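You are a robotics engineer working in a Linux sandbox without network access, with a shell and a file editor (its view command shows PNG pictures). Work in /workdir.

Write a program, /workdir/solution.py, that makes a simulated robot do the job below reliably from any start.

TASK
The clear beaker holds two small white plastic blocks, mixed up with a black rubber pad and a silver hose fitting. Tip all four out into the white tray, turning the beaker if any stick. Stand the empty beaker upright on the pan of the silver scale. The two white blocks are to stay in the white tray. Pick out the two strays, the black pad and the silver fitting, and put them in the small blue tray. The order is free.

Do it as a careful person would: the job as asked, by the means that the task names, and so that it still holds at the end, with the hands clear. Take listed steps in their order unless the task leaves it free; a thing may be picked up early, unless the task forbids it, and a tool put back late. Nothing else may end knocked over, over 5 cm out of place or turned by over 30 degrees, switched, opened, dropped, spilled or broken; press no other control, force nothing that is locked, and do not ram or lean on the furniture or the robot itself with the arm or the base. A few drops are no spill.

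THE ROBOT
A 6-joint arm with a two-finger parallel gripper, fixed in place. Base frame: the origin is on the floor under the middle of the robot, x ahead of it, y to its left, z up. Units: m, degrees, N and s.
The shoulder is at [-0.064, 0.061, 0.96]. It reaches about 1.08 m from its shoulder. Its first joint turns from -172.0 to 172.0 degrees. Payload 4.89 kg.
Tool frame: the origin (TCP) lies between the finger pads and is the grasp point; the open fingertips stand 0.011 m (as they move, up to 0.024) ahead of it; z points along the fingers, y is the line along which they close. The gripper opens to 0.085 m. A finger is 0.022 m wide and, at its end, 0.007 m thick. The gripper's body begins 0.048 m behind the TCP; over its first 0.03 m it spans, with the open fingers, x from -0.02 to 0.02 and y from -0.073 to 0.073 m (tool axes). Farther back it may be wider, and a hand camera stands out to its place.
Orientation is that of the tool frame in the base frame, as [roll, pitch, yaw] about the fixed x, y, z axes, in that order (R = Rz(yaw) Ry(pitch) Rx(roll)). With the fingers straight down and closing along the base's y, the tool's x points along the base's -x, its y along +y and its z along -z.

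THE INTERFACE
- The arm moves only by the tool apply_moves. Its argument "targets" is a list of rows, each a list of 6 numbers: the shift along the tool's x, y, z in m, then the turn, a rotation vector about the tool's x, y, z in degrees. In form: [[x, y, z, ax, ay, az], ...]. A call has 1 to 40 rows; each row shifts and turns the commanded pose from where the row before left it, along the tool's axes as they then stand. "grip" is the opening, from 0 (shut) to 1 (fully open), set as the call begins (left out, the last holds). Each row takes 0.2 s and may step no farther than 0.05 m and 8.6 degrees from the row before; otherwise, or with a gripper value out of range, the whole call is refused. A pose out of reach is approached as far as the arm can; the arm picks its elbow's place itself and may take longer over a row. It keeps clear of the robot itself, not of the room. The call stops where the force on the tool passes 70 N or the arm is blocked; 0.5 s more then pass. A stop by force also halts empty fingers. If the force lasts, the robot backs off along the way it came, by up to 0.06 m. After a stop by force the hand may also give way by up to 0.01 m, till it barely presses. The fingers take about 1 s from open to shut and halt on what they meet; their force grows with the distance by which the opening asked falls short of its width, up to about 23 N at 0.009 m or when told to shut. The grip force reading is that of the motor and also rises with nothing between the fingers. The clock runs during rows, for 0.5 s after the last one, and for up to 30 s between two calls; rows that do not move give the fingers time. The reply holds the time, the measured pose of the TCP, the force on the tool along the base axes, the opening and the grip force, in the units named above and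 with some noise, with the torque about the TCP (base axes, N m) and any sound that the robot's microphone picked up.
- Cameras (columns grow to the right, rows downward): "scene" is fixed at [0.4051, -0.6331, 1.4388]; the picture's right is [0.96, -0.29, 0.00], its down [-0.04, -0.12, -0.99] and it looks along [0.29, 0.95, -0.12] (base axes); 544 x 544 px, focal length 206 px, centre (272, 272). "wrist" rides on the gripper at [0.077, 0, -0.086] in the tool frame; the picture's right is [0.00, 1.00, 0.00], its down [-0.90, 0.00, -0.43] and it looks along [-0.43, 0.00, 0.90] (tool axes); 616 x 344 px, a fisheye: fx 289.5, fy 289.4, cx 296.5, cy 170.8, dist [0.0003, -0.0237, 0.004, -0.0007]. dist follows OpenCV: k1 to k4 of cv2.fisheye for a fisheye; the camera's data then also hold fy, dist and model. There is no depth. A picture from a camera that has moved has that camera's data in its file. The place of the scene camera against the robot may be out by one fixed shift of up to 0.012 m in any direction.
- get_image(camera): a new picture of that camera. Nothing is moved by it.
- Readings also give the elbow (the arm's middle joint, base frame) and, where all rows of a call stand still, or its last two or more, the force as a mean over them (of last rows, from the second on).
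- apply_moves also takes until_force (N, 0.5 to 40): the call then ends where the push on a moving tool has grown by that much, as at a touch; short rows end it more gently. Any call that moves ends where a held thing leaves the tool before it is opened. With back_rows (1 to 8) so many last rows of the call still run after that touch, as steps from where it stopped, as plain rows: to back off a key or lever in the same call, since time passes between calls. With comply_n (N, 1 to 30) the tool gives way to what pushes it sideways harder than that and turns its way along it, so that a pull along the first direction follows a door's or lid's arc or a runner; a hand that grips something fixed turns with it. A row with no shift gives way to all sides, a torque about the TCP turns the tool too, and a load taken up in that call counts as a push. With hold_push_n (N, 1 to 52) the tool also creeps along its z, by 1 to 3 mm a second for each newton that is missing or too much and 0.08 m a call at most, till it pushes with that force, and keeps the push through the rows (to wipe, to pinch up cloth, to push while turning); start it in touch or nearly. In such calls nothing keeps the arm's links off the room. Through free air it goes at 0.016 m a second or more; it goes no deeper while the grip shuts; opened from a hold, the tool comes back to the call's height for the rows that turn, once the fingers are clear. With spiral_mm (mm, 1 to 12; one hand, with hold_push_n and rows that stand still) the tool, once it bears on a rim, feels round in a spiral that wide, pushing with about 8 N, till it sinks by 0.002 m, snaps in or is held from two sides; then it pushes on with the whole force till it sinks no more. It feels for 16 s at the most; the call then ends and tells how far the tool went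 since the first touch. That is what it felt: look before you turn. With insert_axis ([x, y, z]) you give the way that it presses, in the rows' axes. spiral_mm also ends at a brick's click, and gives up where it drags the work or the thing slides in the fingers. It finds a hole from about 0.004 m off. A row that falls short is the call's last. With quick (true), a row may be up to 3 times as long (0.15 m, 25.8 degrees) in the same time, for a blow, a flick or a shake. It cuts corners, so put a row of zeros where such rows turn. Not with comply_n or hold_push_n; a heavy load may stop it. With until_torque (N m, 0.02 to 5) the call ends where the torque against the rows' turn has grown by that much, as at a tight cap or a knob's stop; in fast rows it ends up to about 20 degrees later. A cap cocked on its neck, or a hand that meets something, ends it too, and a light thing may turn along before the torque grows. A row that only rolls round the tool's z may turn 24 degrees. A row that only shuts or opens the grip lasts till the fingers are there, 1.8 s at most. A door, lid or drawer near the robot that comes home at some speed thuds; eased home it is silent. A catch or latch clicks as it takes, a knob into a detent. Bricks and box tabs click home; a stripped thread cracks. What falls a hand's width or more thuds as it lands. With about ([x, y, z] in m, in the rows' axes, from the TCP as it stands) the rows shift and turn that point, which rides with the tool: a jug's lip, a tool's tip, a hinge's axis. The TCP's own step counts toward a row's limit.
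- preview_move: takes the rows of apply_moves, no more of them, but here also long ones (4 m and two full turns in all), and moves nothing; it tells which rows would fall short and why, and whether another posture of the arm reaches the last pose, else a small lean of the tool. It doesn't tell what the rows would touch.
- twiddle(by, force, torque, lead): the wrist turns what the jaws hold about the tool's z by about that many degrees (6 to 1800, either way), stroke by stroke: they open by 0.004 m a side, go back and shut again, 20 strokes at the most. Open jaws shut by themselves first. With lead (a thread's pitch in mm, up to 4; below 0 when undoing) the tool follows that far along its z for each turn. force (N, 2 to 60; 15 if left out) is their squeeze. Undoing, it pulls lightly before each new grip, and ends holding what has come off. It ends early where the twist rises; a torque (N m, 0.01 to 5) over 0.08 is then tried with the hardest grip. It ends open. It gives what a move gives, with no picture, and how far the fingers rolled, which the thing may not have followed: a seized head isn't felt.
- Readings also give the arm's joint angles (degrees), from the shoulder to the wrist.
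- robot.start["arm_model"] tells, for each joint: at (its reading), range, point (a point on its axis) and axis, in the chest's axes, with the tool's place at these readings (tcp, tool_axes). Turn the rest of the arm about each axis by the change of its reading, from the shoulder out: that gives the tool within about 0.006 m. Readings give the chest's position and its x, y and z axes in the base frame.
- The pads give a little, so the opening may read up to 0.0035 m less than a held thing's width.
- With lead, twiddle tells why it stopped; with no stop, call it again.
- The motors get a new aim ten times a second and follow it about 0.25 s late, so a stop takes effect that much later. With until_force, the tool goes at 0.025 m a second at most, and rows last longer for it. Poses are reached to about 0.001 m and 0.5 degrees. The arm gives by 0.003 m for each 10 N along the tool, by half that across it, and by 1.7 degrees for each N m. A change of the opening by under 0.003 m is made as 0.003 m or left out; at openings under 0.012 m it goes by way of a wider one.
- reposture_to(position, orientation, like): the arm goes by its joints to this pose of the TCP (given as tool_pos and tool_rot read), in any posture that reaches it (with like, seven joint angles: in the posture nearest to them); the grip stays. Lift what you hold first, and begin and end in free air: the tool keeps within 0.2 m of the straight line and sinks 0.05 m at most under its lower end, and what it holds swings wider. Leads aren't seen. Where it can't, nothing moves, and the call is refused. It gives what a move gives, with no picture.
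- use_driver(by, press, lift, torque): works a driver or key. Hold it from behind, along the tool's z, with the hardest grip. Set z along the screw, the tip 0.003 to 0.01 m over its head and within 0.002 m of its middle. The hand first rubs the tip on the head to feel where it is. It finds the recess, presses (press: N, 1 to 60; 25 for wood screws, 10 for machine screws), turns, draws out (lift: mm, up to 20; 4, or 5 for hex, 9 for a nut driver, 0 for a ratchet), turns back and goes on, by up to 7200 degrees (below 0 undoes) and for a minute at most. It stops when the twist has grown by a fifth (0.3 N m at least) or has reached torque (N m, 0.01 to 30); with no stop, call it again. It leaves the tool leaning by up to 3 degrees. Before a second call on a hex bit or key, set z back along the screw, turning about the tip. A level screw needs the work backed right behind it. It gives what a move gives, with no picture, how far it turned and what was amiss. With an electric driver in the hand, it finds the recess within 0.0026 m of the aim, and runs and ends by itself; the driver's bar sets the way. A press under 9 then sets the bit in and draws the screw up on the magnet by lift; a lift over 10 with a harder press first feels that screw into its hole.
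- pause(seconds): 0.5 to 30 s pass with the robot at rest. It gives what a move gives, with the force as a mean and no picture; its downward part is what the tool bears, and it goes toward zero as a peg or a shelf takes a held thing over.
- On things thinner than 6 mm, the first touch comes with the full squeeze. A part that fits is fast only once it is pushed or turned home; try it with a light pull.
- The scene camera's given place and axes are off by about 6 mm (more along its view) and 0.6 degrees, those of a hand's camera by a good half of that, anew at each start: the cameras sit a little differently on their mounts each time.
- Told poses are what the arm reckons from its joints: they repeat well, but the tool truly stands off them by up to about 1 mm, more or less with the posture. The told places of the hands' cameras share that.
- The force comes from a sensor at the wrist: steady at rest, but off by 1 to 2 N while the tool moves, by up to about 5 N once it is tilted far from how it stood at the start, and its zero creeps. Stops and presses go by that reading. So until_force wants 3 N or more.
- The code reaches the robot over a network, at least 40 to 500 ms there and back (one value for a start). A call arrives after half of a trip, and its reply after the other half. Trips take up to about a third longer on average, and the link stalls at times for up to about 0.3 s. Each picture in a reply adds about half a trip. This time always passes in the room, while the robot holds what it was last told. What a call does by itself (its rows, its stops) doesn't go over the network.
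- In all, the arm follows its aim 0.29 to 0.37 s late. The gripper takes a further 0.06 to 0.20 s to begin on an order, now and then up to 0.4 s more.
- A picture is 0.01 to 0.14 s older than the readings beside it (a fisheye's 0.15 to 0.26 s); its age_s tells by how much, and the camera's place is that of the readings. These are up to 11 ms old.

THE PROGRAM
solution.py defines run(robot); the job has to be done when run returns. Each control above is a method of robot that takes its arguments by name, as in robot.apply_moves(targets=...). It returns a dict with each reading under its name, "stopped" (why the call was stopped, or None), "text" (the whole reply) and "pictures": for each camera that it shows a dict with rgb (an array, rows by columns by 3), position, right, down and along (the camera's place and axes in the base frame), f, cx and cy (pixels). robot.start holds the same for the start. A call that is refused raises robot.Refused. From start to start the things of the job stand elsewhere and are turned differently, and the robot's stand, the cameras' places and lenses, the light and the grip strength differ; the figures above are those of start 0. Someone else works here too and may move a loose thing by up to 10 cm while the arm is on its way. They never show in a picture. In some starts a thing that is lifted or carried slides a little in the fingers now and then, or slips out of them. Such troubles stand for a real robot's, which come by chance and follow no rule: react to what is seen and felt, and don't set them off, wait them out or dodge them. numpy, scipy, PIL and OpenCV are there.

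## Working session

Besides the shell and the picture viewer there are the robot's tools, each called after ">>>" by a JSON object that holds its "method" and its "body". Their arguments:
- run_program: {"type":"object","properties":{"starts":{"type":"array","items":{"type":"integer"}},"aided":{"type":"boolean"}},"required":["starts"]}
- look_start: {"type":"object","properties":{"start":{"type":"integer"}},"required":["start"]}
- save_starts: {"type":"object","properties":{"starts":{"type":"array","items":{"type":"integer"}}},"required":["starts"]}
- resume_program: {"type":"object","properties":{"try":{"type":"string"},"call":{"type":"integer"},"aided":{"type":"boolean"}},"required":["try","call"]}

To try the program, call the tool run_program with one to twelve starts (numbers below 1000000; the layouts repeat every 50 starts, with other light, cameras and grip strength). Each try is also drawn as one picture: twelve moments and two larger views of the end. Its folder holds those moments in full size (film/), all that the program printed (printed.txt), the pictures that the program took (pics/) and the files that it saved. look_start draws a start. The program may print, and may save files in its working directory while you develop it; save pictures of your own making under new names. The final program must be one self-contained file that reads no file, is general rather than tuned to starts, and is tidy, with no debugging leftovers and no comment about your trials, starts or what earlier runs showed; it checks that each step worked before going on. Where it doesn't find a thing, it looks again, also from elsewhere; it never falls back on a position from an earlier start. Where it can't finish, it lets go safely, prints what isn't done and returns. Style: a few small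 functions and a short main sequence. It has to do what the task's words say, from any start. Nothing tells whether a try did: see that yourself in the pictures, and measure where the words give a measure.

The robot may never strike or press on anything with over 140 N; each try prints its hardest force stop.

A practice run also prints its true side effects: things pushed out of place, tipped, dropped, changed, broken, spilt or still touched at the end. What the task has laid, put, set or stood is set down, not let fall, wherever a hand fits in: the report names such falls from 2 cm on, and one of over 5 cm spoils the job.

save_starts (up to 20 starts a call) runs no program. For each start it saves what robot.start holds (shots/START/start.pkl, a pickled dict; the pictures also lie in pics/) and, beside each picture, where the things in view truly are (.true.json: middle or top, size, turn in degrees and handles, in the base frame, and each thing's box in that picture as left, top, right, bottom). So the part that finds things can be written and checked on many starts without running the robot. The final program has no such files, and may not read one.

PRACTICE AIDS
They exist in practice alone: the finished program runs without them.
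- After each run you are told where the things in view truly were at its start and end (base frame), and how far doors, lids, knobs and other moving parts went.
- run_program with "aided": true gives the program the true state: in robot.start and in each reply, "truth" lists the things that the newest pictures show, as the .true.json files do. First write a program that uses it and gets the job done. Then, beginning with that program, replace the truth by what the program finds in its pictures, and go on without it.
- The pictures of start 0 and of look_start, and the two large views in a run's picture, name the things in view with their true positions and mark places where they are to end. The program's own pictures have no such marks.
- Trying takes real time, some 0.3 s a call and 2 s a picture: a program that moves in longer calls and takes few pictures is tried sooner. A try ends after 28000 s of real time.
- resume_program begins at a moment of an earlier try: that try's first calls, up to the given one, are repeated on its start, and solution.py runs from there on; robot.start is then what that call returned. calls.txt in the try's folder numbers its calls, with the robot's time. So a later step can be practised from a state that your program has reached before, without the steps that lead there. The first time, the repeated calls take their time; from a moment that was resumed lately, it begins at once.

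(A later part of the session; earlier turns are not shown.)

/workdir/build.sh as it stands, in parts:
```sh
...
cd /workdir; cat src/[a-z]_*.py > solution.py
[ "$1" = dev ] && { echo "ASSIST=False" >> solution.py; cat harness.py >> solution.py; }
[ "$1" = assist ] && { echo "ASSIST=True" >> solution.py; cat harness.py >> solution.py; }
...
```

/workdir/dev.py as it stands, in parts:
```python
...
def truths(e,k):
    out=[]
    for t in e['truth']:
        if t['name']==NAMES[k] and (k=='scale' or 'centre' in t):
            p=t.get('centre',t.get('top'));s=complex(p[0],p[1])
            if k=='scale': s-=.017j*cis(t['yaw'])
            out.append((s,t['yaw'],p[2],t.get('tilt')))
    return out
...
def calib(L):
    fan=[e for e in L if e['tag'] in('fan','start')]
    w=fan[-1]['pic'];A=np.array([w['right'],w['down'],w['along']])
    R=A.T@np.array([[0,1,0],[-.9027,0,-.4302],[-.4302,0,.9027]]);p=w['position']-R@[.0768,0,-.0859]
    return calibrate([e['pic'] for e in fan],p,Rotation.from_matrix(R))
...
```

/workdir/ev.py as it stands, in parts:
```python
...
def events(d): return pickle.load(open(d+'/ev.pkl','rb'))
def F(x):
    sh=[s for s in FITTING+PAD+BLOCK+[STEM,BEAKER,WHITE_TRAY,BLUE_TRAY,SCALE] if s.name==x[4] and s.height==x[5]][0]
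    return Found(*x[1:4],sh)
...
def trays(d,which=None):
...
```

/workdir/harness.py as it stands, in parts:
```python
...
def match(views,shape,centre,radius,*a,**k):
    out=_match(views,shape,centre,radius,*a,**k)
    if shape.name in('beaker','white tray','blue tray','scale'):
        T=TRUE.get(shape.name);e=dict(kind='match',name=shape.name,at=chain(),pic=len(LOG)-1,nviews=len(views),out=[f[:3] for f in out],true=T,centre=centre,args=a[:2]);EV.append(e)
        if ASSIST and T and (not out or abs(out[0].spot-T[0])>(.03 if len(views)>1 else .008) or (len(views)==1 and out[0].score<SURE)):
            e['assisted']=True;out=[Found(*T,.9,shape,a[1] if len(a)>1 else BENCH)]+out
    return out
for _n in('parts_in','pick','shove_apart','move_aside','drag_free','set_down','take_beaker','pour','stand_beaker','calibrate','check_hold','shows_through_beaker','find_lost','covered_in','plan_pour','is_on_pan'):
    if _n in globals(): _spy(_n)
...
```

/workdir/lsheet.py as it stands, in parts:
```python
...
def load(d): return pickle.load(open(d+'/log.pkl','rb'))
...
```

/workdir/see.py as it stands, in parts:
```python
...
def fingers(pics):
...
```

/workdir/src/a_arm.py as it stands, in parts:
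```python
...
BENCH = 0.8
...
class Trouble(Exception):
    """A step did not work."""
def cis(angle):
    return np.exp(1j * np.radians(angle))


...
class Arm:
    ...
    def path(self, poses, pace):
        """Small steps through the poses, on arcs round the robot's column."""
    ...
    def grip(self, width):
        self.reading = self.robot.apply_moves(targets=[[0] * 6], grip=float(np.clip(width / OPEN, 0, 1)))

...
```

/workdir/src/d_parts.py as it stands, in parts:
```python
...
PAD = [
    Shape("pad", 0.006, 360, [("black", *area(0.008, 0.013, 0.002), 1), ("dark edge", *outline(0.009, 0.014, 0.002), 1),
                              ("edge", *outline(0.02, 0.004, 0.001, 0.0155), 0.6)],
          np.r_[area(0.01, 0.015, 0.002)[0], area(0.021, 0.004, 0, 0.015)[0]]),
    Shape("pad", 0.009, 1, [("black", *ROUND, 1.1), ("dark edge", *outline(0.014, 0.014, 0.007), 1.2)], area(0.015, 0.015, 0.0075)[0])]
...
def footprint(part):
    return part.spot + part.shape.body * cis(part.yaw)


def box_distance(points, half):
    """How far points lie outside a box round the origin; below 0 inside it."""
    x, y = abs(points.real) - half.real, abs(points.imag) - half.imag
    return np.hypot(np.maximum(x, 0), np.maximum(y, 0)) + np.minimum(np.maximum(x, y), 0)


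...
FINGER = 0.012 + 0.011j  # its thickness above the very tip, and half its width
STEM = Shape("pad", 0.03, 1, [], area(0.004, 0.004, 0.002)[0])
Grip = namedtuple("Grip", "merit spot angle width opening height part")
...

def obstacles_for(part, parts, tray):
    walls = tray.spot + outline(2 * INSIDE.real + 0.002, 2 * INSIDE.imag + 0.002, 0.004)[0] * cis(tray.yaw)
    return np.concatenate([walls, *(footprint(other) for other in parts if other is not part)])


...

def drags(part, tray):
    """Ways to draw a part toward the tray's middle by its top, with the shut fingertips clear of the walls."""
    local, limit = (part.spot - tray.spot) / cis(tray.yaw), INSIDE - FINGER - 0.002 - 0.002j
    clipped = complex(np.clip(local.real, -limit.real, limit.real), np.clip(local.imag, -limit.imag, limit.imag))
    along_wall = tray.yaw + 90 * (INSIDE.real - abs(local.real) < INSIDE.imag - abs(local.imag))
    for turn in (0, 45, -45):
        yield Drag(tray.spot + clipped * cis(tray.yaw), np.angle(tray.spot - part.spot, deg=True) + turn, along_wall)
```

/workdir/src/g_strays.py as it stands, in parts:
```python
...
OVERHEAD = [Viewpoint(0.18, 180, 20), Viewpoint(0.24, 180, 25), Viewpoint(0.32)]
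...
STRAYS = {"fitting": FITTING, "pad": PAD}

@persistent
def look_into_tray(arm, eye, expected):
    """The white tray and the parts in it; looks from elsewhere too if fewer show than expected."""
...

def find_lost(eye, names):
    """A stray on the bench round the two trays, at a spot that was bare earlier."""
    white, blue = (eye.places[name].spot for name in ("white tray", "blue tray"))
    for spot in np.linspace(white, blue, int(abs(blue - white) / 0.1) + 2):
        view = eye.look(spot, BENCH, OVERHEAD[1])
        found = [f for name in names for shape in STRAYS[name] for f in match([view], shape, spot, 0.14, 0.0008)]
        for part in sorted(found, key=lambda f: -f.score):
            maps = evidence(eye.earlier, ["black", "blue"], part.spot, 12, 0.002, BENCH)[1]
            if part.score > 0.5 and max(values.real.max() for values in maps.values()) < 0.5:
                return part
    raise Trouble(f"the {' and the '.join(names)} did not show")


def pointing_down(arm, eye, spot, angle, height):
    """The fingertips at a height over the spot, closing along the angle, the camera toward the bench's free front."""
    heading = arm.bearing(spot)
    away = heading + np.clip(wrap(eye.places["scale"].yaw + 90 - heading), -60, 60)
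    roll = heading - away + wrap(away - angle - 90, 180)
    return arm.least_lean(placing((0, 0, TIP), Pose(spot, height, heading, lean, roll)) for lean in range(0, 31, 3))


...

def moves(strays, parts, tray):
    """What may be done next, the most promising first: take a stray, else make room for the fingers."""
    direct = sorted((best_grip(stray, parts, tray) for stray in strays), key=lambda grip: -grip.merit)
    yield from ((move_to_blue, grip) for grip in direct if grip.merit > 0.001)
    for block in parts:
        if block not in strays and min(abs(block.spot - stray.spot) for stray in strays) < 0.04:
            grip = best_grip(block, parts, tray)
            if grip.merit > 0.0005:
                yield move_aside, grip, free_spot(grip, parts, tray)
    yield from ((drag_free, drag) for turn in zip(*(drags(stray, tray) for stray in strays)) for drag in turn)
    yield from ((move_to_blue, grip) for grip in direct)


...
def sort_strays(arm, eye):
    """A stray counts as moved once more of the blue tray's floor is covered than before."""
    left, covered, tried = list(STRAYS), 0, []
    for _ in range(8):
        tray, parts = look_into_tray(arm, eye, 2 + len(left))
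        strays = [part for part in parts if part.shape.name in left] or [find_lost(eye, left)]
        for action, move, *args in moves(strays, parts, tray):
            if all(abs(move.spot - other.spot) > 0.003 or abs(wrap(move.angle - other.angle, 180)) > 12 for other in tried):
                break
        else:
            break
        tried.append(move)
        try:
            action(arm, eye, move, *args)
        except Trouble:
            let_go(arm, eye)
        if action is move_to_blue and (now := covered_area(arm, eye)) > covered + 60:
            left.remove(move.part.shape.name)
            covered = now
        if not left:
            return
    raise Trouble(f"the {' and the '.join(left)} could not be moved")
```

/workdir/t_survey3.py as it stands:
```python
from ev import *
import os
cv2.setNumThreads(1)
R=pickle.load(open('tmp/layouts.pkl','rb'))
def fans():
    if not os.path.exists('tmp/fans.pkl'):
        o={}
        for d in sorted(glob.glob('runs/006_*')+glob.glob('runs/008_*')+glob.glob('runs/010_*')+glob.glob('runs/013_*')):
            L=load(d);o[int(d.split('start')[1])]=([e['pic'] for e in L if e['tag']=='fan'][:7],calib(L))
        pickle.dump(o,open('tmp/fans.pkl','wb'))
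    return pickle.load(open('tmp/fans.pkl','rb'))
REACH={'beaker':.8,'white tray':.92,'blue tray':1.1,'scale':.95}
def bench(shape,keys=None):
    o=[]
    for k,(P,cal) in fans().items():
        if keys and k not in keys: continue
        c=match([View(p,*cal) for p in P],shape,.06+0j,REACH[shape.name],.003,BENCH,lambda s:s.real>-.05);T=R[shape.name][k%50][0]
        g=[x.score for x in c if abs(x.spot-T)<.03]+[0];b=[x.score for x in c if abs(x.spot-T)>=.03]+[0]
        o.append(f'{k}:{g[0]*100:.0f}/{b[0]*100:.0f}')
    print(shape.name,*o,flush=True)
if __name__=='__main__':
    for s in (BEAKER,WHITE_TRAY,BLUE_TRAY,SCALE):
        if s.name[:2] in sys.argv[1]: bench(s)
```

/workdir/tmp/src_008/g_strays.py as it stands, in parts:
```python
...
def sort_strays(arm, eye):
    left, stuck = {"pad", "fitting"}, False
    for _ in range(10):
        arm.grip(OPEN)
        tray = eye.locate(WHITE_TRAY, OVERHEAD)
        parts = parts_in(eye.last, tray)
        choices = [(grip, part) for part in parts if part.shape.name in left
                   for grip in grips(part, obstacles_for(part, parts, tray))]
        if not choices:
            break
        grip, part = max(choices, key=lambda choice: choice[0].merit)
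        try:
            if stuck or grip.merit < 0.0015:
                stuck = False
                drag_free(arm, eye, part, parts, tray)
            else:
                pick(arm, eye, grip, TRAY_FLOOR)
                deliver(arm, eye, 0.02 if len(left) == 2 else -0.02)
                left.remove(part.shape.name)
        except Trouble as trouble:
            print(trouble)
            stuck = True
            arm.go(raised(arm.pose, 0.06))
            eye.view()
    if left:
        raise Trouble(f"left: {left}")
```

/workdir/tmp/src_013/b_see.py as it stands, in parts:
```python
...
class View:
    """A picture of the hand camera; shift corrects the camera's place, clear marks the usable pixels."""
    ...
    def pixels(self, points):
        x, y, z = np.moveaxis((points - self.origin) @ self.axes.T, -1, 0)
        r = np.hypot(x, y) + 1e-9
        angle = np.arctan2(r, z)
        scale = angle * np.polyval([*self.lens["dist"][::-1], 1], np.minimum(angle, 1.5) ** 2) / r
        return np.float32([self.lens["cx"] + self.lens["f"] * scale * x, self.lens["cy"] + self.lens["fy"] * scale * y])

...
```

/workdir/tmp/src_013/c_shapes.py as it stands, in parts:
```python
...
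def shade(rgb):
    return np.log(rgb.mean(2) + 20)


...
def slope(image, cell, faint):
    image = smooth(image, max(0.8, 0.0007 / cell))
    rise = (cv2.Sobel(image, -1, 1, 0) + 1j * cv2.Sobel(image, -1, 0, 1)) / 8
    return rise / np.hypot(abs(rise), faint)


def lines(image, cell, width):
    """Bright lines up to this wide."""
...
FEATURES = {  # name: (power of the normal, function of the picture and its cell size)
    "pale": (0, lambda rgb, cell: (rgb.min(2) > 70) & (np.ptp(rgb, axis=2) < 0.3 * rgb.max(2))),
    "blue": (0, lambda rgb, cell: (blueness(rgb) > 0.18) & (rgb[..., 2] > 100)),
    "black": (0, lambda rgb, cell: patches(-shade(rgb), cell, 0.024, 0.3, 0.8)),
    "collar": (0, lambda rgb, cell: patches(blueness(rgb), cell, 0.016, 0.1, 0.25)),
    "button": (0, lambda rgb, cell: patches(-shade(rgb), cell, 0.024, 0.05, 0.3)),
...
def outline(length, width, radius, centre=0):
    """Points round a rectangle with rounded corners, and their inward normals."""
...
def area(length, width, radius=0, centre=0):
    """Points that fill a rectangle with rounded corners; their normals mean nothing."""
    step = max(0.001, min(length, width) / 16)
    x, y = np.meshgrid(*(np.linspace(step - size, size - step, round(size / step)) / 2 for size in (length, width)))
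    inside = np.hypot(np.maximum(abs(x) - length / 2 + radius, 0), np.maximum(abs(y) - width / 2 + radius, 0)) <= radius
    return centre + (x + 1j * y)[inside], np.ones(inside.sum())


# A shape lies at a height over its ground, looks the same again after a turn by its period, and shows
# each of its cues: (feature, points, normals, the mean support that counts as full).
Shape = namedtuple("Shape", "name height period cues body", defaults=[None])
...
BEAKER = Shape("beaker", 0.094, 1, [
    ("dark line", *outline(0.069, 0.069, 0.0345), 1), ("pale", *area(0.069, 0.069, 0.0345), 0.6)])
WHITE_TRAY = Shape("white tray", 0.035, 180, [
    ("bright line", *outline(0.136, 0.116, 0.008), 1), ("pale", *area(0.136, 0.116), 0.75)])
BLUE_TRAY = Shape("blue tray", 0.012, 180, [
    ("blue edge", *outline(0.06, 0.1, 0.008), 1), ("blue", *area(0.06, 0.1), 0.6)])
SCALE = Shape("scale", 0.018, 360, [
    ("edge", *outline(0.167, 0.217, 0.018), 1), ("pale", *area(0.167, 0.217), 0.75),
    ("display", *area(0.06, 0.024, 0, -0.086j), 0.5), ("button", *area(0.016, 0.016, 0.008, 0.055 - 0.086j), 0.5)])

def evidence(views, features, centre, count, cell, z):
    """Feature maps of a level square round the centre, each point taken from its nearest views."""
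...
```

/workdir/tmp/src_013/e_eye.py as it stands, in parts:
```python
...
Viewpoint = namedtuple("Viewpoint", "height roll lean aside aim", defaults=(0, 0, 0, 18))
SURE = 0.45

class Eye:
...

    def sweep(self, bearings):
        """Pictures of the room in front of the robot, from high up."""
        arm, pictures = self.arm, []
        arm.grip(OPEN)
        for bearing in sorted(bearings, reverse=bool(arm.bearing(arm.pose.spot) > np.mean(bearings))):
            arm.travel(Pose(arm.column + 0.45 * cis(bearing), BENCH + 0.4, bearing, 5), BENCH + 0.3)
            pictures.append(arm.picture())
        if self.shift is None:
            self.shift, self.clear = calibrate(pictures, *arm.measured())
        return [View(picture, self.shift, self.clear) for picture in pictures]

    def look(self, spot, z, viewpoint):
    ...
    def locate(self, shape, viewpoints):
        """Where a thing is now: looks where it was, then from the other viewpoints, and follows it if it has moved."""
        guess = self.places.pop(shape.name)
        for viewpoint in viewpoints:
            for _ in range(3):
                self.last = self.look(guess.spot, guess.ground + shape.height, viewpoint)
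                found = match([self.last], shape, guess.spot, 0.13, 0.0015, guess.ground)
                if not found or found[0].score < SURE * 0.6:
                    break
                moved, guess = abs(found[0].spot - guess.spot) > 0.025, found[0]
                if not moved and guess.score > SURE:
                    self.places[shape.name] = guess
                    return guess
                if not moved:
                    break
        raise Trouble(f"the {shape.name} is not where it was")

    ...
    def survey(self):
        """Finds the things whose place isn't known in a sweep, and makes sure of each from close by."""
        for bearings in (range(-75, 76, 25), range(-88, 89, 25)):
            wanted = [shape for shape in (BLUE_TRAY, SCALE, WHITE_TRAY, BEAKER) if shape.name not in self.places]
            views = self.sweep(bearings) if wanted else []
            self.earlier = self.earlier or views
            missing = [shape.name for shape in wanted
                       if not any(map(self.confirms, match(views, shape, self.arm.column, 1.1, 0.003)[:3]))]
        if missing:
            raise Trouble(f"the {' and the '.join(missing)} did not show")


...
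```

```bash
cd /workdir && cat > t_w.py <<'E'
from t_survey3 import *
FEATURES['soft dark']=(1,lambda rgb,cell:slope(-shade(rgb),cell,0.008))
FEATURES['rim']=(2,lambda rgb,cell:(lines(shade(rgb),cell,.005)+slope(shade(rgb),cell,.012)**2)/2)
P=("pale", *area(0.136, 0.116), 0.75);K=(4,9,7,2,13,5)
V={'a':[("soft dark",*outline(.131,.111,.006),1),P],
   'b':[("soft dark",*outline(.131,.111,.006),.6),("bright line", *outline(0.136, 0.116, 0.008), .6),P],
   'c':[("rim",*outline(.133,.113,.007),1),P],
   'd':[("edge",*outline(.131,.111,.006),1),P]}
for v in sys.argv[1]: print(v,end=' ');bench(WHITE_TRAY._replace(cues=V[v]),K)
E
python t_w.py ab & python t_w.py cd; wait
```

```text
a white tray 13:0/62 2:0/62 4:0/67 5:0/60 7:0/67 9:0/65
c white tray 13:59/30 2:56/30 4:39/31 5:71/32 7:51/31 9:47/32
d white tray 13:77/56 2:74/53 4:63/52 5:84/61 7:82/58 9:75/55
b white tray 13:21/19 2:18/21 4:17/21 5:78/32 7:15/18 9:30/20
```

```bash
cd /workdir && python - <<'E'
s=open('t_w.py').read()
s=s.replace("V={","""V={'e':[("edge",*outline(.131,.111,.006),.9),("bright line", *outline(0.136, 0.116, 0.008), .4),P],
'f':[("edge",*outline(.131,.111,.006),.9),("edge",*outline(.141,.121,.009),.7),P],
""")
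open('t_w.py','w').write(s)
E
python t_w.py e & python t_w.py f; wait
```

```text
e white tray 13:80/14 2:75/13 4:27/12 5:93/21 7:77/12 9:55/13
f white tray 13:86/52 2:83/47 4:63/43 5:93/53 7:91/51 9:83/44
```

```bash
cd /workdir && cat > t_close.py <<'E'
from ev import *
import os
cv2.setNumThreads(1)
R=pickle.load(open('tmp/layouts.pkl','rb'))
def closes(name):
    fn=f'tmp/close_{name[:2]}.pkl'
    if not os.path.exists(fn):
        o=[]
        for d in sorted(glob.glob('runs/008_*')+glob.glob('runs/010_*')+glob.glob('runs/013_*')):
            L=load(d);E=events(d);cal=[e for e in E if e['kind']=='calibrate'][0]['out'];k=int(d.split('start')[1]);n=0
            for e in E:
                if e['kind']=='match' and e['name']==name and e['nviews']==1 and 'through' not in e['at'] and n<4:
                    l=L[e['pic']];T=(truths(l,name) or [R[name][k]])[0]
                    if abs(e['centre']-T[0])>.03: continue
                    c=cal[1].copy();n+=1
                    if l['width']<.08:c[185:]=False
                    if .05<l['width']<.08: c[:,round(l['pic']['cx'])-100:round(l['pic']['cx'])+100]=False
                    o.append((k,l['pic'],cal[0],c,T,e['at'][-25:]))
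        d='runs/006_start4';L=load(d);cal=calib(L)
        for l in L:
            if l['tag']!='fan' and l['width']>.08 and truths(l,name) and 'dist' in l['pic']:
                T=truths(l,name)[0];u,v=View(l['pic'],*cal).pixels(np.array([T[0].real,T[0].imag,.82]))
                if 200<u<400 and 60<v<200: o.append((4,l['pic'],*cal,T,l['tag']))
        pickle.dump(o,open(fn,'wb'))
    return pickle.load(open(fn,'rb'))
def close(shape):
    S=[]
    for k,p,sh,c,T,at in closes(shape.name):
        f=match([View(p,sh,c)],shape,T[0],.13,.0015)
        g=[x for x in f if abs(x.spot-T[0])<.01];b=[x.score for x in f if abs(x.spot-T[0])>=.025]+[0]
        S.append((g[0].score if g else 0,abs(g[0].spot-T[0])*1000 if g else 99,b[0],k))
    S=np.array(S);print(len(S),'low',[f'{k:.0f}:{s:.2f}' for s,_,_,k in S[np.argsort(S[:,0])[:8]]],'err',np.percentile(S[:,1],[50,90,100]),'false',S[:,2].max().round(2),flush=True)
if __name__=='__main__':
    P=("pale", *area(0.136, 0.116), 0.75)
    V={'0':WHITE_TRAY.cues,'e':[("edge",*outline(.132,.112,.006),.9),("bright line", *outline(0.136, 0.116, 0.008), .3),P],
       'f':[("edge",*outline(.132,.112,.006),.9),("edge",*outline(.140,.120,.009),.8),P]}
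    for v in sys.argv[1]: print(v,end=' ');close(WHITE_TRAY._replace(cues=V[v]))
E
python t_close.py 0; python t_close.py e & python t_close.py f; wait
```

```text
0 102 low ['4:0.00', '13:0.60', '0:0.61', '3:0.63', '9:0.65', '13:0.66', '30:0.68', '4:0.70'] err [ 1.3  2.4 99. ] false 0.26
e 102 low ['4:0.00', '2:0.74', '36:0.77', '9:0.78', '11:0.79', '3:0.80', '7:0.81', '15:0.83'] err [ 3.5  5.3 99. ] false 0.33
f 102 low ['4:0.00', '36:0.62', '4:0.64', '2:0.69', '3:0.72', '9:0.73', '11:0.74', '18:0.75'] err [ 2.1  5.5 99. ] false 0.32
```

```bash
cd /workdir && cat > t_c2.py <<'E'
from t_close import *
from t_survey3 import bench
P=("pale", *area(0.136, 0.116), 0.75)
if sys.argv[1]=='w':
    W=WHITE_TRAY._replace(cues=[("bright line", *outline(0.136, 0.116, 0.008), 1),("edge",*outline(.132,.112,.006),.5),P])
    close(W);bench(W,(4,9,7,2,13,5))
    print([(c[0],c[5]) for c in closes('white tray') if c[0]==4])
else:
    c=SCALE.cues
    for S in(SCALE,SCALE._replace(cues=[c[0],c[1],(*c[2][:3],.3),c[3]])):
        close(S);o=[]
        for nm in('white tray','blue tray'):
          for k,p,sh,cl,T,at in closes(nm)[::5]:
            f=[x for x in match([View(p,sh,cl)],S,T[0],.25,.002) if abs(x.spot-R['scale'][k][0])>.03];o.append(f[0].score if f else 0)
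        print('false elsewhere',np.sort(o)[-6:].round(2)*100,flush=True)
E
python t_c2.py w & python t_c2.py s; wait
```

```text
102 low ['4:0.00', '13:0.60', '0:0.61', '3:0.63', '9:0.65', '13:0.66', '30:0.68', '4:0.70'] err [ 1.3  2.4 99. ] false 0.18
white tray 13:43/10 2:41/9 4:20/8 5:74/14 7:39/8 9:33/9
[(4, 'pre'), (4, 'tray_hi'), (4, 'tray_lo'), (4, 'tray_lo')]
73 low ['0:0.00', '4:0.42', '13:0.54', '13:0.54', '30:0.55', '12:0.58', '9:0.58', '15:0.59'] err [ 2.7  5.2 99. ] false 0.22
false elsewhere [30. 31. 33. 35. 36. 37.]
Still running in the background as job /tmp/bash_jobs.1000/ce51a10a5d5e (pid 4815).
```

```bash
cd /workdir && tail -2 /tmp/bash_jobs.1000/ce51a10a5d5e/stdout; python - <<'E'
from t_close import *
for k,p,sh,c,T,at in closes('scale'):
    if k==0:
        f=match([View(p,sh,c)],SCALE,T[0],.13,.0015);print(at,[(round(abs(x.spot-T[0])*1000),round(float(x.score),2)) for x in f[:2]])
E
```

```text
73 low ['0:0.00', '13:0.54', '13:0.54', '30:0.55', '12:0.58', '9:0.58', '15:0.59', '24:0.59'] err [ 2.7  5.2 99. ] false 0.27
false elsewhere [31. 33. 34. 43. 45. 48.]
ts/survey/confirms/locate [(7, 0.72), (130, 0.02)]
/weigh/past_beaker/locate [(11, 0.62)]
ts/weigh/is_on_pan/locate [(4, 0.76), (142, 0.04)]
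```

```bash
cd /workdir && python - <<'E'
def sub(f,a,b,n=1):
    s=open(f).read();assert s.count(a)>=1,(f,a);open(f,'w').write(s.replace(a,b) if n==0 else s.replace(a,b,n))
f='src/c_shapes.py'
sub(f,'''    ("bright line", *outline(0.136, 0.116, 0.008), 1), ("pale", *area(0.136, 0.116), 0.75)])''',
'''    ("bright line", *outline(0.136, 0.116, 0.008), 1), ("edge", *outline(0.132, 0.112, 0.006), 0.5),
    ("pale", *area(0.136, 0.116), 0.75)], np.r_[outline(0.134, 0.114, 0.004)[0], outline(0.14, 0.12, 0.004)[0]])''')
sub(f,'''("blue", *area(0.06, 0.1), 0.6)])''','''("blue", *area(0.06, 0.1), 0.6)], outline(0.06, 0.1, 0.004)[0])''')
sub(f,'-0.086j), 0.5), ("button"','-0.086j), 0.45), ("button"')
sub(f,'''# each of its cues: (feature, points, normals, the mean support that counts as full).''','''# each of its cues: (feature, points, normals, the mean support that counts as full). Fingers keep off its body.''')
f='src/e_eye.py'
sub(f,'SURE = 0.45','SURE = 0.35\nREACHES = [(BLUE_TRAY, 1.12), (SCALE, 0.96), (WHITE_TRAY, 0.93), (BEAKER, 0.85)]')
sub(f,'SURE * 0.6','SURE * 0.7')
sub(f,'def sweep(self, bearings):','def sweep(self, bearings, lean):')
sub(f,'bearing, 5), BENCH','bearing, lean), BENCH')
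s=open(f).read();a=s.index('        for bearings in (range(-75');b=s.index('        if missing:')
s=s[:a]+'''        for bearings, lean in ((range(-75, 76, 25), 5), (range(-88, 89, 25), 20)):
            wanted = [(shape, reach) for shape, reach in REACHES if shape.name not in self.places]
            views = self.sweep(bearings, lean) if wanted else []
            self.earlier = self.earlier or views
            missing = [shape.name for shape, reach in wanted if not any(map(
                self.confirms, match(views, shape, self.arm.column, reach, 0.003, allowed=lambda spots: spots.real > -0.05)[:3]))]
'''+s[b:]
open(f,'w').write(s)

f='src/d_parts.py';s=open(f).read()
a=s.index('def obstacles_for');b=s.index('def drags')
s=s[:a]+'''def obstacles_for(part, things):
    return np.concatenate([footprint(thing) for thing in things if thing is not part])


def pinches(part, obstacles, height):
    """Ways to pinch a part with the fingertips at this height; the merit is about the room that they have."""
    body = footprint(part) - part.spot
    for angle in part.yaw + np.arange(0, 180, 6):
        own, others = body / cis(angle), (obstacles - part.spot) / cis(angle)
        skew = abs(np.sin(np.radians(2 * (angle - part.yaw)))) if part.shape.period >= 180 else 0
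        for aside in np.linspace(-0.024, 0.024, 33):
            between, held = (own.real[abs(own.imag - aside) < reach] for reach in (0.0125, 0.005))
            if not len(held) or np.ptp(held) < 0.9 * np.ptp(between):
                continue
            middle, width = complex((between.min() + between.max()) / 2, aside), np.ptp(between)
            flaws = 0.1 * abs(aside) + 0.15 * (width - 0.014) + 0.002 * skew + 0.12 * (height - 0.002)
            for gap in (0.002, 0.003, 0.0045):
                room = box_distance(others - middle, FINGER + width / 2 + gap).min()
                yield Grip(min(room, gap) + 0.1 * min(room, 0.01) - flaws, part.spot + middle * cis(angle), angle,
                           width, width + 2 * gap, height, part)


def grips(parts, things):
    """All grips on these parts, the best first; a standing pad can be taken by its stem, over the flat things."""
    choices, tall = [], [thing for thing in things if thing.shape.height > 0.015]
    for part in parts:
        choices += pinches(part, obstacles_for(part, things), 0.002)
        if part.shape is PAD[1]:
            choices += pinches(part._replace(shape=STEM), obstacles_for(part, tall), 0.018)
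    return sorted(choices, key=lambda grip: -grip.merit)


def free_spot(grip, parts, tray):
    """Where in the tray the fingers can set a part down, as far as may be from the other parts."""
    others = np.array([part.spot for part in parts if part is not grip.part])
    spots = [spot for spot in tray.spot + area(0.08, 0.06)[0] * cis(tray.yaw)
             if box_distance((footprint(tray) - spot) / cis(grip.angle), FINGER + grip.width / 2 + 0.006).min() > 0.005]
    return max(spots, key=lambda spot: abs(others - spot).min())


'''+s[b:]
open(f,'w').write(s)

f='src/g_strays.py';s=open(f).read()
a=s.index('def find_lost');b=s.index('def pointing_down')
s=s[:a]+'''def is_on_bench(eye, part):
    """Whether a part lies where the bench was bare earlier, and shows at the same spot from another side."""
    maps = evidence(eye.earlier, ["black", "collar"], part.spot, 4, 0.002, BENCH + part.shape.height)[1]
    if max(values.real.max() for values in maps.values()) > 0.5:
        return False
    views = [eye.look(part.spot, BENCH, Viewpoint(0.22, 180, 20, aside)) for aside in (-0.07, 0.07)]
    again = [match([view], part.shape, part.spot, 0.004, 0.0006) for view in views]
    return all(found and found[0].score > 0.4 and abs(found[0].spot - part.spot) < 0.004 for found in again)


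def find_lost(eye, names):
    """A stray that has fallen on the bench round the two trays."""
    white, blue = (eye.places[name].spot for name in ("white tray", "blue tray"))
    for spot in np.linspace(white, blue, int(abs(blue - white) / 0.1) + 2):
        view = eye.look(spot, BENCH, OVERHEAD[1])
        found = [f for name in names for shape in STRAYS[name] for f in match([view], shape, spot, 0.14, 0.0008)]
        for part in sorted(found, key=lambda f: -f.score):
            if part.score > 0.5 and is_on_bench(eye, part):
                return part
    raise Trouble(f"the {' and the '.join(names)} did not show")


'''+s[b:]
a=s.index('def moves');b=s.index('@persistent\ndef covered_area')
s=s[:a]+'''def moves(eye, strays, parts, tray):
    """What may be done next, the most promising first: take a stray, else make room for the fingers."""
    things = [*parts, tray, eye.places["blue tray"]]
    direct, inside = grips(strays, things), [stray for stray in strays if stray in parts]
    yield from ((move_to_blue, grip) for grip in direct[:1] if grip.merit > 0.001)
    near = [part for part in parts if part not in strays and any(abs(part.spot - s.spot) < 0.04 for s in inside)]
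    yield from ((move_aside, grip, free_spot(grip, parts, tray)) for grip in grips(near, things)[:1] if grip.merit > 0.0005)
    yield from ((drag_free, drag) for turn in zip(*(drags(stray, tray) for stray in inside)) for drag in turn)
    yield from ((move_to_blue, grip) for grip in direct if grip.merit > -0.002)


'''+s[b:]
s=s.replace('in moves(strays, parts, tray)','in moves(eye, strays, parts, tray)').replace('for _ in range(8):','for _ in range(10):')
open(f,'w').write(s)
sub('harness.py',"'find_lost',","'find_lost','is_on_bench',")
E
cat > t_lost.py <<'E'
from ev import *
for d in ('runs/013_start3','runs/017_start19'):
    E=events(d);L=load(d);cal=[e for e in E if e['kind']=='calibrate'][0]['out']
    fan=[View(e['pic'],*cal) for e in load('runs/013_start'+d.split('start')[1]) if e['tag']=='fan']
    p=F([e for e in E if e['kind']=='find_lost'][0]['out'])
    for n in(4,12):
        maps=evidence(fan,["black","collar"],p.spot,n,.002,BENCH+p.shape.height)[1];print(d,n,{k:v.real.max() for k,v in maps.items()})
E
python t_lost.py; python mkres.py 013_start18 1
```

```text
runs/013_start3 4 {'black': np.float32(0.0), 'collar': np.float32(0.0)}
runs/013_start3 12 {'black': np.float32(0.0), 'collar': np.float32(0.0)}
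runs/017_start19 4 {'black': np.float32(0.0), 'collar': np.float32(0.0)}
runs/017_start19 12 {'black': np.float32(0.40411705), 'collar': np.float32(0.0)}
949 solution.py
79 200.1 s get_image
```

```bash
cd /workdir && ls && wc -l src/*.py && cat src/a_arm.py src/b_see.py src/c_shapes.py
```

```text
base.py
build.sh
dev.py
ev.py
exp1.py
exp2.py
exp3.py
harness.py
kin.py
lsheet.py
mkres.py
pics
probe.py
resume.py
runs
see.py
sheet.py
shots
solution.py
src
start0
t2.py
t_block.py
t_blue.py
t_blue2.py
t_c2.py
t_close.py
t_cues.py
t_drag.py
t_glass.py
t_hand.py
t_head.py
t_hex.py
t_land.py
t_lost.py
t_moved.py
t_parts.py
t_plan.py
t_plan2.py
t_pour.py
t_sim.py
t_sim2.py
t_survey.py
t_survey2.py
t_survey3.py
t_w.py
tab.py
test_drag.py
tmp
  138 src/a_arm.py
   64 src/b_see.py
  149 src/c_shapes.py
  114 src/d_parts.py
  103 src/e_eye.py
  130 src/f_beaker.py
  149 src/g_strays.py
   32 src/h_main.py
  879 total
"""Tip a beaker out into the white tray, stand it on the scale and move the two strays to the blue tray.

Spots on the bench are complex numbers x + iy in the base frame; lengths are in m, angles in degrees.
"""
from collections import namedtuple

import cv2
import numpy as np
from scipy import ndimage, optimize
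from scipy.spatial.transform import Rotation

BENCH = 0.8
PAN = BENCH + 0.018
TRAY_FLOOR = BENCH + 0.004
OPEN = 0.085
CAMERA = (0.0768, 0, -0.0859)

# The tool leans from straight down toward its heading; at roll 0 the camera trails behind it.
Pose = namedtuple("Pose", "spot z heading lean roll", defaults=(0, 0))


class Trouble(Exception):
    """A step did not work."""


def cis(angle):
    return np.exp(1j * np.radians(angle))


def wrap(angle, period=360):
    return (angle + period / 2) % period - period / 2


def frame(pose):
    turn = Rotation.from_euler("ZYZ", [pose.heading, 180 - pose.lean, pose.roll], degrees=True)
    return np.array([pose.spot.real, pose.spot.imag, pose.z]), turn


def placing(point, pose):
    """The tool pose that brings a point of the tool frame, not the TCP, to the pose's place."""
    x, y, z = frame(pose)[1].apply(point)
    return pose._replace(spot=pose.spot - complex(x, y), z=pose.z - z)


def raised(pose, height, shift=0):
    return pose._replace(spot=pose.spot + shift, z=pose.z + height)


# ---------------------------------------------------------------- moving

class Arm:
    def __init__(self, robot):
        self.robot, self.reading = robot, robot.start
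        self.column = complex(*robot.start["arm_model"]["point"][0][:2])
        self.shoulder = robot.start["chest position"][2]
        (x, y, z), joints = robot.start["tool_pos"], robot.start["joint angles"]
        heading = self.bearing(complex(x, y))
        self.pose = Pose(complex(x, y), z, heading, 0, heading + joints[-1] - joints[0])

    @property
    def width(self):
        return self.reading["width"]

    @property
    def has_beaker(self):
        return 0.05 < self.width < 0.08

    def measured(self):
        return np.array(self.reading["tool_pos"]), Rotation.from_euler("xyz", self.reading["tool_rot"], degrees=True)

    def bearing(self, spot):
        return np.angle(spot - self.column, deg=True)

    def radius(self, spot):
        return abs(spot - self.column)

    def least_lean(self, poses):
        """The first of these poses at which the arm is not stretched straight."""
        for pose in poses:
            wrist = placing((0, 0, 0.242), pose)
            if np.hypot(self.radius(wrist.spot) - 0.1, wrist.z - self.shoulder) < 0.8:
                return pose
        raise Trouble("it is out of reach")

    def path(self, poses, pace):
        """Small steps through the poses, on arcs round the robot's column."""
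        def polar(pose):
            return np.array([self.radius(pose.spot), self.bearing(pose.spot), *pose[1:]])
        steps = [self.pose]
        for pose in poses:
            a, b = polar(steps[-1]), polar(pose)
            d = abs(b - a)
            length = np.linalg.norm([d[0], max(a[0], b[0]) * np.radians(d[1]), d[2]])
            count = int(max(length / 0.04, d[3:].sum() / 7.5) / pace) + 1
            steps += [Pose(self.column + r * cis(t), *rest) for r, t, *rest in np.linspace(a, b, count + 1)[1:]]
        return steps

    def rows(self, steps):
        frames = [self.measured(), *map(frame, steps)]
        return [[*r.inv().apply(q - p).tolist(), *(r.inv() * s).as_rotvec(degrees=True).tolist()]
                for (p, r), (q, s) in zip(frames, frames[1:])]

    def reaches(self, poses):
        return "every row is in reach" in self.robot.preview_move(targets=self.rows(self.path(poses, 4))[:40])["text"]

    def follow(self, steps, **options):
        """Runs the steps and tells whether the tool got to the last one."""
        rows = self.rows(steps)
        for first in range(0, len(rows), 40):
            self.reading = self.robot.apply_moves(targets=rows[first:first + 40], **options)
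            if self.reading["stopped"]:
                break
        position, turn = self.measured()
        misses = [np.linalg.norm(p - position) + 0.3 * (turn.inv() * r).magnitude() for p, r in map(frame, steps)]
        arrived = not self.reading["stopped"] and misses[-1] < 0.015
        nearest = steps[int(np.argmin(misses))]
        self.pose = steps[-1] if arrived else nearest._replace(spot=complex(*position[:2]), z=position[2])
        return arrived

    def go(self, *poses, pace=1.0):
        if not self.follow(self.path(poses, pace)):
            raise Trouble(self.reading["stopped"] or "the arm fell short")

    def feel(self, *poses, pace=0.07):
        """Creeps through the poses; False if a touch ended the move."""
        return self.follow(self.path(poses, pace), until_force=4)

    def travel(self, pose, height=None):
        """Up to a clear height, across and down; a small part is carried just over the white tray's rim."""
        height = height or BENCH + (0.072 if self.width < 0.05 else 0.17)
        self.go(*(p._replace(z=max(p.z, height)) for p in (self.pose, pose)), pose)

    def grip(self, width):
        self.reading = self.robot.apply_moves(targets=[[0] * 6], grip=float(np.clip(width / OPEN, 0, 1)))

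    def picture(self):
        self.reading = self.robot.apply_moves(targets=[[0] * 6])
        return self.robot.get_image(camera="wrist")["pictures"]["wrist"]


# ---------------------------------------------------------------- seeing

def smooth(image, sigma):
    return cv2.GaussianBlur(image, (0, 0), sigma)


def disc(radius):
    size = 2 * round(radius) + 1
    return cv2.getStructuringElement(cv2.MORPH_ELLIPSE, (size, size))


class View:
    """A picture of the hand camera; shift corrects the camera's place, clear marks the usable pixels."""

    def __init__(self, picture, shift, clear=None):
        self.lens, self.rgb, self.clear = picture, picture["rgb"].astype(np.float32), clear
        self.axes = np.array([picture["right"], picture["down"], picture["along"]])
        self.origin = np.array(picture["position"]) + shift @ self.axes

    def pixels(self, points):
        x, y, z = np.moveaxis((points - self.origin) @ self.axes.T, -1, 0)
        r = np.hypot(x, y) + 1e-9
        angle = np.arctan2(r, z)
        scale = angle * np.polyval([*self.lens["dist"][::-1], 1], np.minimum(angle, 1.5) ** 2) / r
        return np.float32([self.lens["cx"] + self.lens["f"] * scale * x, self.lens["cy"] + self.lens["fy"] * scale * y])

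    def flat(self, points):
        """The colours at a grid of points, and which of the points are in view."""
        u, v = self.pixels(points)
        rgb = cv2.remap(self.rgb, u, v, cv2.INTER_CUBIC, borderMode=cv2.BORDER_REPLICATE).clip(0, 255)
        return rgb, cv2.remap(np.float32(self.clear), u, v, cv2.INTER_LINEAR) > 0.99


def finger_mask(light):
    dark = ndimage.binary_opening(light < 0.6 * np.median(light[150:190, 150:450]), iterations=2)
    labels = ndimage.label(dark)[0]
    return ndimage.binary_fill_holes(dark & np.isin(labels, labels[-1]))


def fingertip(light, mask, columns):
    """The pixel of a fingertip's inner corner; the columns run outward over that finger."""
    def fall(profile):
        drops = np.maximum(-np.diff(profile), 0) ** 2 + 1e-9
        return np.average(np.arange(len(drops)) + 0.5, weights=drops)
    light, mask = light[:, columns], mask[:, columns]
    top = np.argmax(mask.sum(1) >= 8)
    row = top - 5 + fall(light[top - 5:top + 6, np.flatnonzero(mask[top + 1])[2:-2]].mean(1))
    rows = np.arange(top + 4, top + 22)
    inner = [k - 4 + fall(light[r, k - 4:k + 5]) for r, k in zip(rows, np.argmax(mask[rows], 1))]
    return columns[0] + (columns[1] - columns[0]) * np.polyval(np.polyfit(rows, inner, 1), row), row


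def calibrate(pictures, position, turn):
    """The camera's shift on its mount and its free pixels, from the open fingers in these pictures."""
    light = smooth(np.float32(np.max([p["rgb"].mean(2) for p in pictures], 0)), 0.7)
    mask = finger_mask(light)
    middle = round(pictures[-1]["cx"])
    seen = np.transpose([fingertip(light, mask, middle + side * np.arange(60, 140)) for side in (-1, 1)])
    tips = position + turn.apply([[0.009, -OPEN / 2, 0.011], [0.009, OPEN / 2, 0.011]])
    fit = optimize.least_squares(lambda s: np.float64(View(pictures[-1], s - 0.1).pixels(tips) - seen).ravel(),
                                 np.full(3, 0.1), diff_step=1e-3)
    return fit.x - 0.1, ~ndimage.binary_dilation(mask, iterations=3)


# Features of a flattened picture. Those with a direction are complex numbers along the normal;
# where its sign means nothing, the normal is squared.

def shade(rgb):
    return np.log(rgb.mean(2) + 20)


def blueness(rgb):
    return (rgb[..., 2] - rgb[..., 0]) / (rgb[..., 2] + rgb[..., 0] + 30)


def slope(image, cell, faint):
    image = smooth(image, max(0.8, 0.0007 / cell))
    rise = (cv2.Sobel(image, -1, 1, 0) + 1j * cv2.Sobel(image, -1, 0, 1)) / 8
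    return rise / np.hypot(abs(rise), faint)


def lines(image, cell, width):
    """Bright lines up to this wide."""
    image = smooth(image, max(0.5, 0.15 * width / cell))
    thin = cv2.morphologyEx(image, cv2.MORPH_TOPHAT, disc(max(2, width / cell)))
    thin = smooth(thin, max(0.8, 0.3 * width / cell))
    xx, yy, xy = (cv2.Sobel(thin, -1, *order) for order in ((2, 0), (0, 2), (1, 1)))
    normal = yy - xx - 2j * xy
    return normal / (abs(normal) + 1e-6) * thin ** 2 / (thin ** 2 + 0.03 ** 2) * (xx + yy < 0)


def patches(image, cell, width, low, high):
    """Patches up to this wide, from 0 where they stand out by low to 1 where they do by high."""
    image = smooth(image, max(0.6, 0.0005 / cell))
    size = 2 * round(width / cell / 2) + 1
    return np.clip((cv2.morphologyEx(image, cv2.MORPH_TOPHAT, np.ones((size, size))) - low) / (high - low), 0, 1)


FEATURES = {  # name: (power of the normal, function of the picture and its cell size)
    "pale": (0, lambda rgb, cell: (rgb.min(2) > 70) & (np.ptp(rgb, axis=2) < 0.3 * rgb.max(2))),
    "blue": (0, lambda rgb, cell: (blueness(rgb) > 0.18) & (rgb[..., 2] > 100)),
    "black": (0, lambda rgb, cell: patches(-shade(rgb), cell, 0.024, 0.3, 0.8)),
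    "collar": (0, lambda rgb, cell: patches(blueness(rgb), cell, 0.016, 0.1, 0.25)),
    "button": (0, lambda rgb, cell: patches(-shade(rgb), cell, 0.024, 0.05, 0.3)),
    "display": (0, lambda rgb, cell: patches((2 * rgb[..., 1] + 60) / (rgb[..., 0] + rgb[..., 2] + 60), cell, 0.04, 0.02, 0.05)),
    "bright edge": (1, lambda rgb, cell: slope(shade(rgb), cell, 0.005)),
    "dark edge": (1, lambda rgb, cell: slope(-shade(rgb), cell, 0.04)),
    "edge": (2, lambda rgb, cell: slope(shade(rgb), cell, 0.012) ** 2),
    "blue edge": (1, lambda rgb, cell: slope(blueness(rgb), cell, 0.02)),
    "dark line": (2, lambda rgb, cell: lines(-shade(rgb), cell, 0.004)),
    "bright line": (2, lambda rgb, cell: lines(shade(rgb), cell, 0.005)),
}


def outline(length, width, radius, centre=0):
    """Points round a rectangle with rounded corners, and their inward normals."""
    a, b, points, normals = length / 2 - radius, width / 2 - radius, [], []
    for k, corner in enumerate([a + 1j * b, -a + 1j * b, -a - 1j * b, a - 1j * b]):
        arc = cis(90 * (k + np.linspace(0, 1, int(radius / 0.0007) + 1, endpoint=False)))
        side, out = np.arange(0, 2 * (a, b)[k % 2], 0.001), 1j ** (k + 1)
        points += [corner + radius * arc, corner + out * (radius + 1j * side)]
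        normals += [-arc, np.full(len(side), -out)]
    return centre + np.concatenate(points), np.concatenate(normals)


def area(length, width, radius=0, centre=0):
    """Points that fill a rectangle with rounded corners; their normals mean nothing."""
    step = max(0.001, min(length, width) / 16)
    x, y = np.meshgrid(*(np.linspace(step - size, size - step, round(size / step)) / 2 for size in (length, width)))
    inside = np.hypot(np.maximum(abs(x) - length / 2 + radius, 0), np.maximum(abs(y) - width / 2 + radius, 0)) <= radius
    return centre + (x + 1j * y)[inside], np.ones(inside.sum())


# A shape lies at a height over its ground, looks the same again after a turn by its period, and shows
# each of its cues: (feature, points, normals, the mean support that counts as full). Fingers keep off its body.
Shape = namedtuple("Shape", "name height period cues body", defaults=[None])
Found = namedtuple("Found", "spot yaw score shape ground", defaults=[BENCH])

BEAKER = Shape("beaker", 0.094, 1, [
    ("dark line", *outline(0.069, 0.069, 0.0345), 1), ("pale", *area(0.069, 0.069, 0.0345), 0.6)])
WHITE_TRAY = Shape("white tray", 0.035, 180, [
    ("bright line", *outline(0.136, 0.116, 0.008), 1), ("edge", *outline(0.132, 0.112, 0.006), 0.5),
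    ("pale", *area(0.136, 0.116), 0.75)], np.r_[outline(0.134, 0.114, 0.004)[0], outline(0.14, 0.12, 0.004)[0]])
BLUE_TRAY = Shape("blue tray", 0.012, 180, [
    ("blue edge", *outline(0.06, 0.1, 0.008), 1), ("blue", *area(0.06, 0.1), 0.6)], outline(0.06, 0.1, 0.004)[0])
SCALE = Shape("scale", 0.018, 360, [
    ("edge", *outline(0.167, 0.217, 0.018), 1), ("pale", *area(0.167, 0.217), 0.75),
    ("display", *area(0.06, 0.024, 0, -0.086j), 0.45), ("button", *area(0.016, 0.016, 0.008, 0.055 - 0.086j), 0.5)])


def evidence(views, features, centre, count, cell, z):
    """Feature maps of a level square round the centre, each point taken from its nearest views."""
    steps = np.arange(-count, count + 1) * cell
    x, y = np.meshgrid(centre.real + steps, centre.imag + steps)
    points = np.dstack([x, y, np.full_like(x, z)])
    sums, weights = dict.fromkeys(features, 0), 1e-9
    for view in views:
        rgb, seen = view.flat(points)
        weight = ndimage.minimum_filter(seen, 5) / np.sum((points - view.origin) ** 2, -1) ** 6
        weights = weights + weight
        for name in features:
            sums[name] = sums[name] + weight * FEATURES[name][1](rgb, cell)
    return x + 1j * y, {name: np.complex64(sums[name] / weights) for name in features}


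def turned(cue, yaw, cell):
    feature, points, normals, full = cue
    return points * cis(yaw) / cell, (normals * cis(yaw)) ** FEATURES[feature][0] / (len(points) * full)


def score_map(maps, shape, yaw, cell, margin):
    score = 1
    for cue in shape.cues:
        offsets, weights = turned(cue, yaw, cell)
        kernel = np.zeros((2 * margin + 1, 2 * margin + 1), np.complex64)
        np.add.at(kernel, (np.int32(offsets.imag + margin + 0.5), np.int32(offsets.real + margin + 0.5)), weights)
        support = sum(cv2.filter2D(part(maps[cue[0]]).copy(), -1, smooth(part(kernel).copy(), 0.6))
                      for part in (np.real, np.imag) if part(kernel).any())
        score = score * np.clip(support, 0, 1)
    return score


def refine(maps, shape, column, row, yaw, cell):
    """The best pose near this one (in cells and degrees), and its score."""
    def misfit(pose):
        score = 1
        for cue in shape.cues:
            offsets, weights = turned(cue, pose[2], cell)
            values = ndimage.map_coordinates(maps[cue[0]], [pose[1] + offsets.imag, pose[0] + offsets.real], order=1)
            score *= np.clip(np.vdot(weights, values).real, 0, 1)
        return -score
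    start = np.array([column, row, yaw], float)
    fit = optimize.minimize(misfit, start, method="Nelder-Mead",
                            options={"initial_simplex": [start, *(start + np.diag([1, 1, 2]))], "xatol": 0.05})
    return *fit.x, -fit.fun


def match(views, shape, centre, radius, cell, ground=BENCH, allowed=lambda spots: True):
    """The likeliest places of a shape within the radius round the centre, the best first."""
    size = max(abs(cue[1]).max() for cue in shape.cues)
    margin = int(size / cell) + 3
    spots, maps = evidence(views, {cue[0] for cue in shape.cues}, centre, int(radius / cell) + margin, cell,
                           ground + shape.height)
    best, yaws, within = np.zeros(spots.shape), np.zeros(spots.shape), (abs(spots - centre) < radius) & allowed(spots)
    for yaw in np.arange(0, shape.period, np.clip(0.4 / size, 3, 12)):
        score = score_map(maps, shape, yaw, cell, margin) * within
        yaws[score > best], best = yaw, np.maximum(best, score)
    peaks = sorted(np.argwhere((best == ndimage.maximum_filter(best, margin)) & (best > 0)), key=lambda p: -best[tuple(p)])
    fits = [refine(maps, shape, column, row, yaws[row, column], cell) for row, column in peaks[:6]]
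    return sorted((Found(spots[0, 0] + cell * complex(x, y), yaw, score, shape, ground) for x, y, yaw, score in fits),
                  key=lambda found: -found.score)
```

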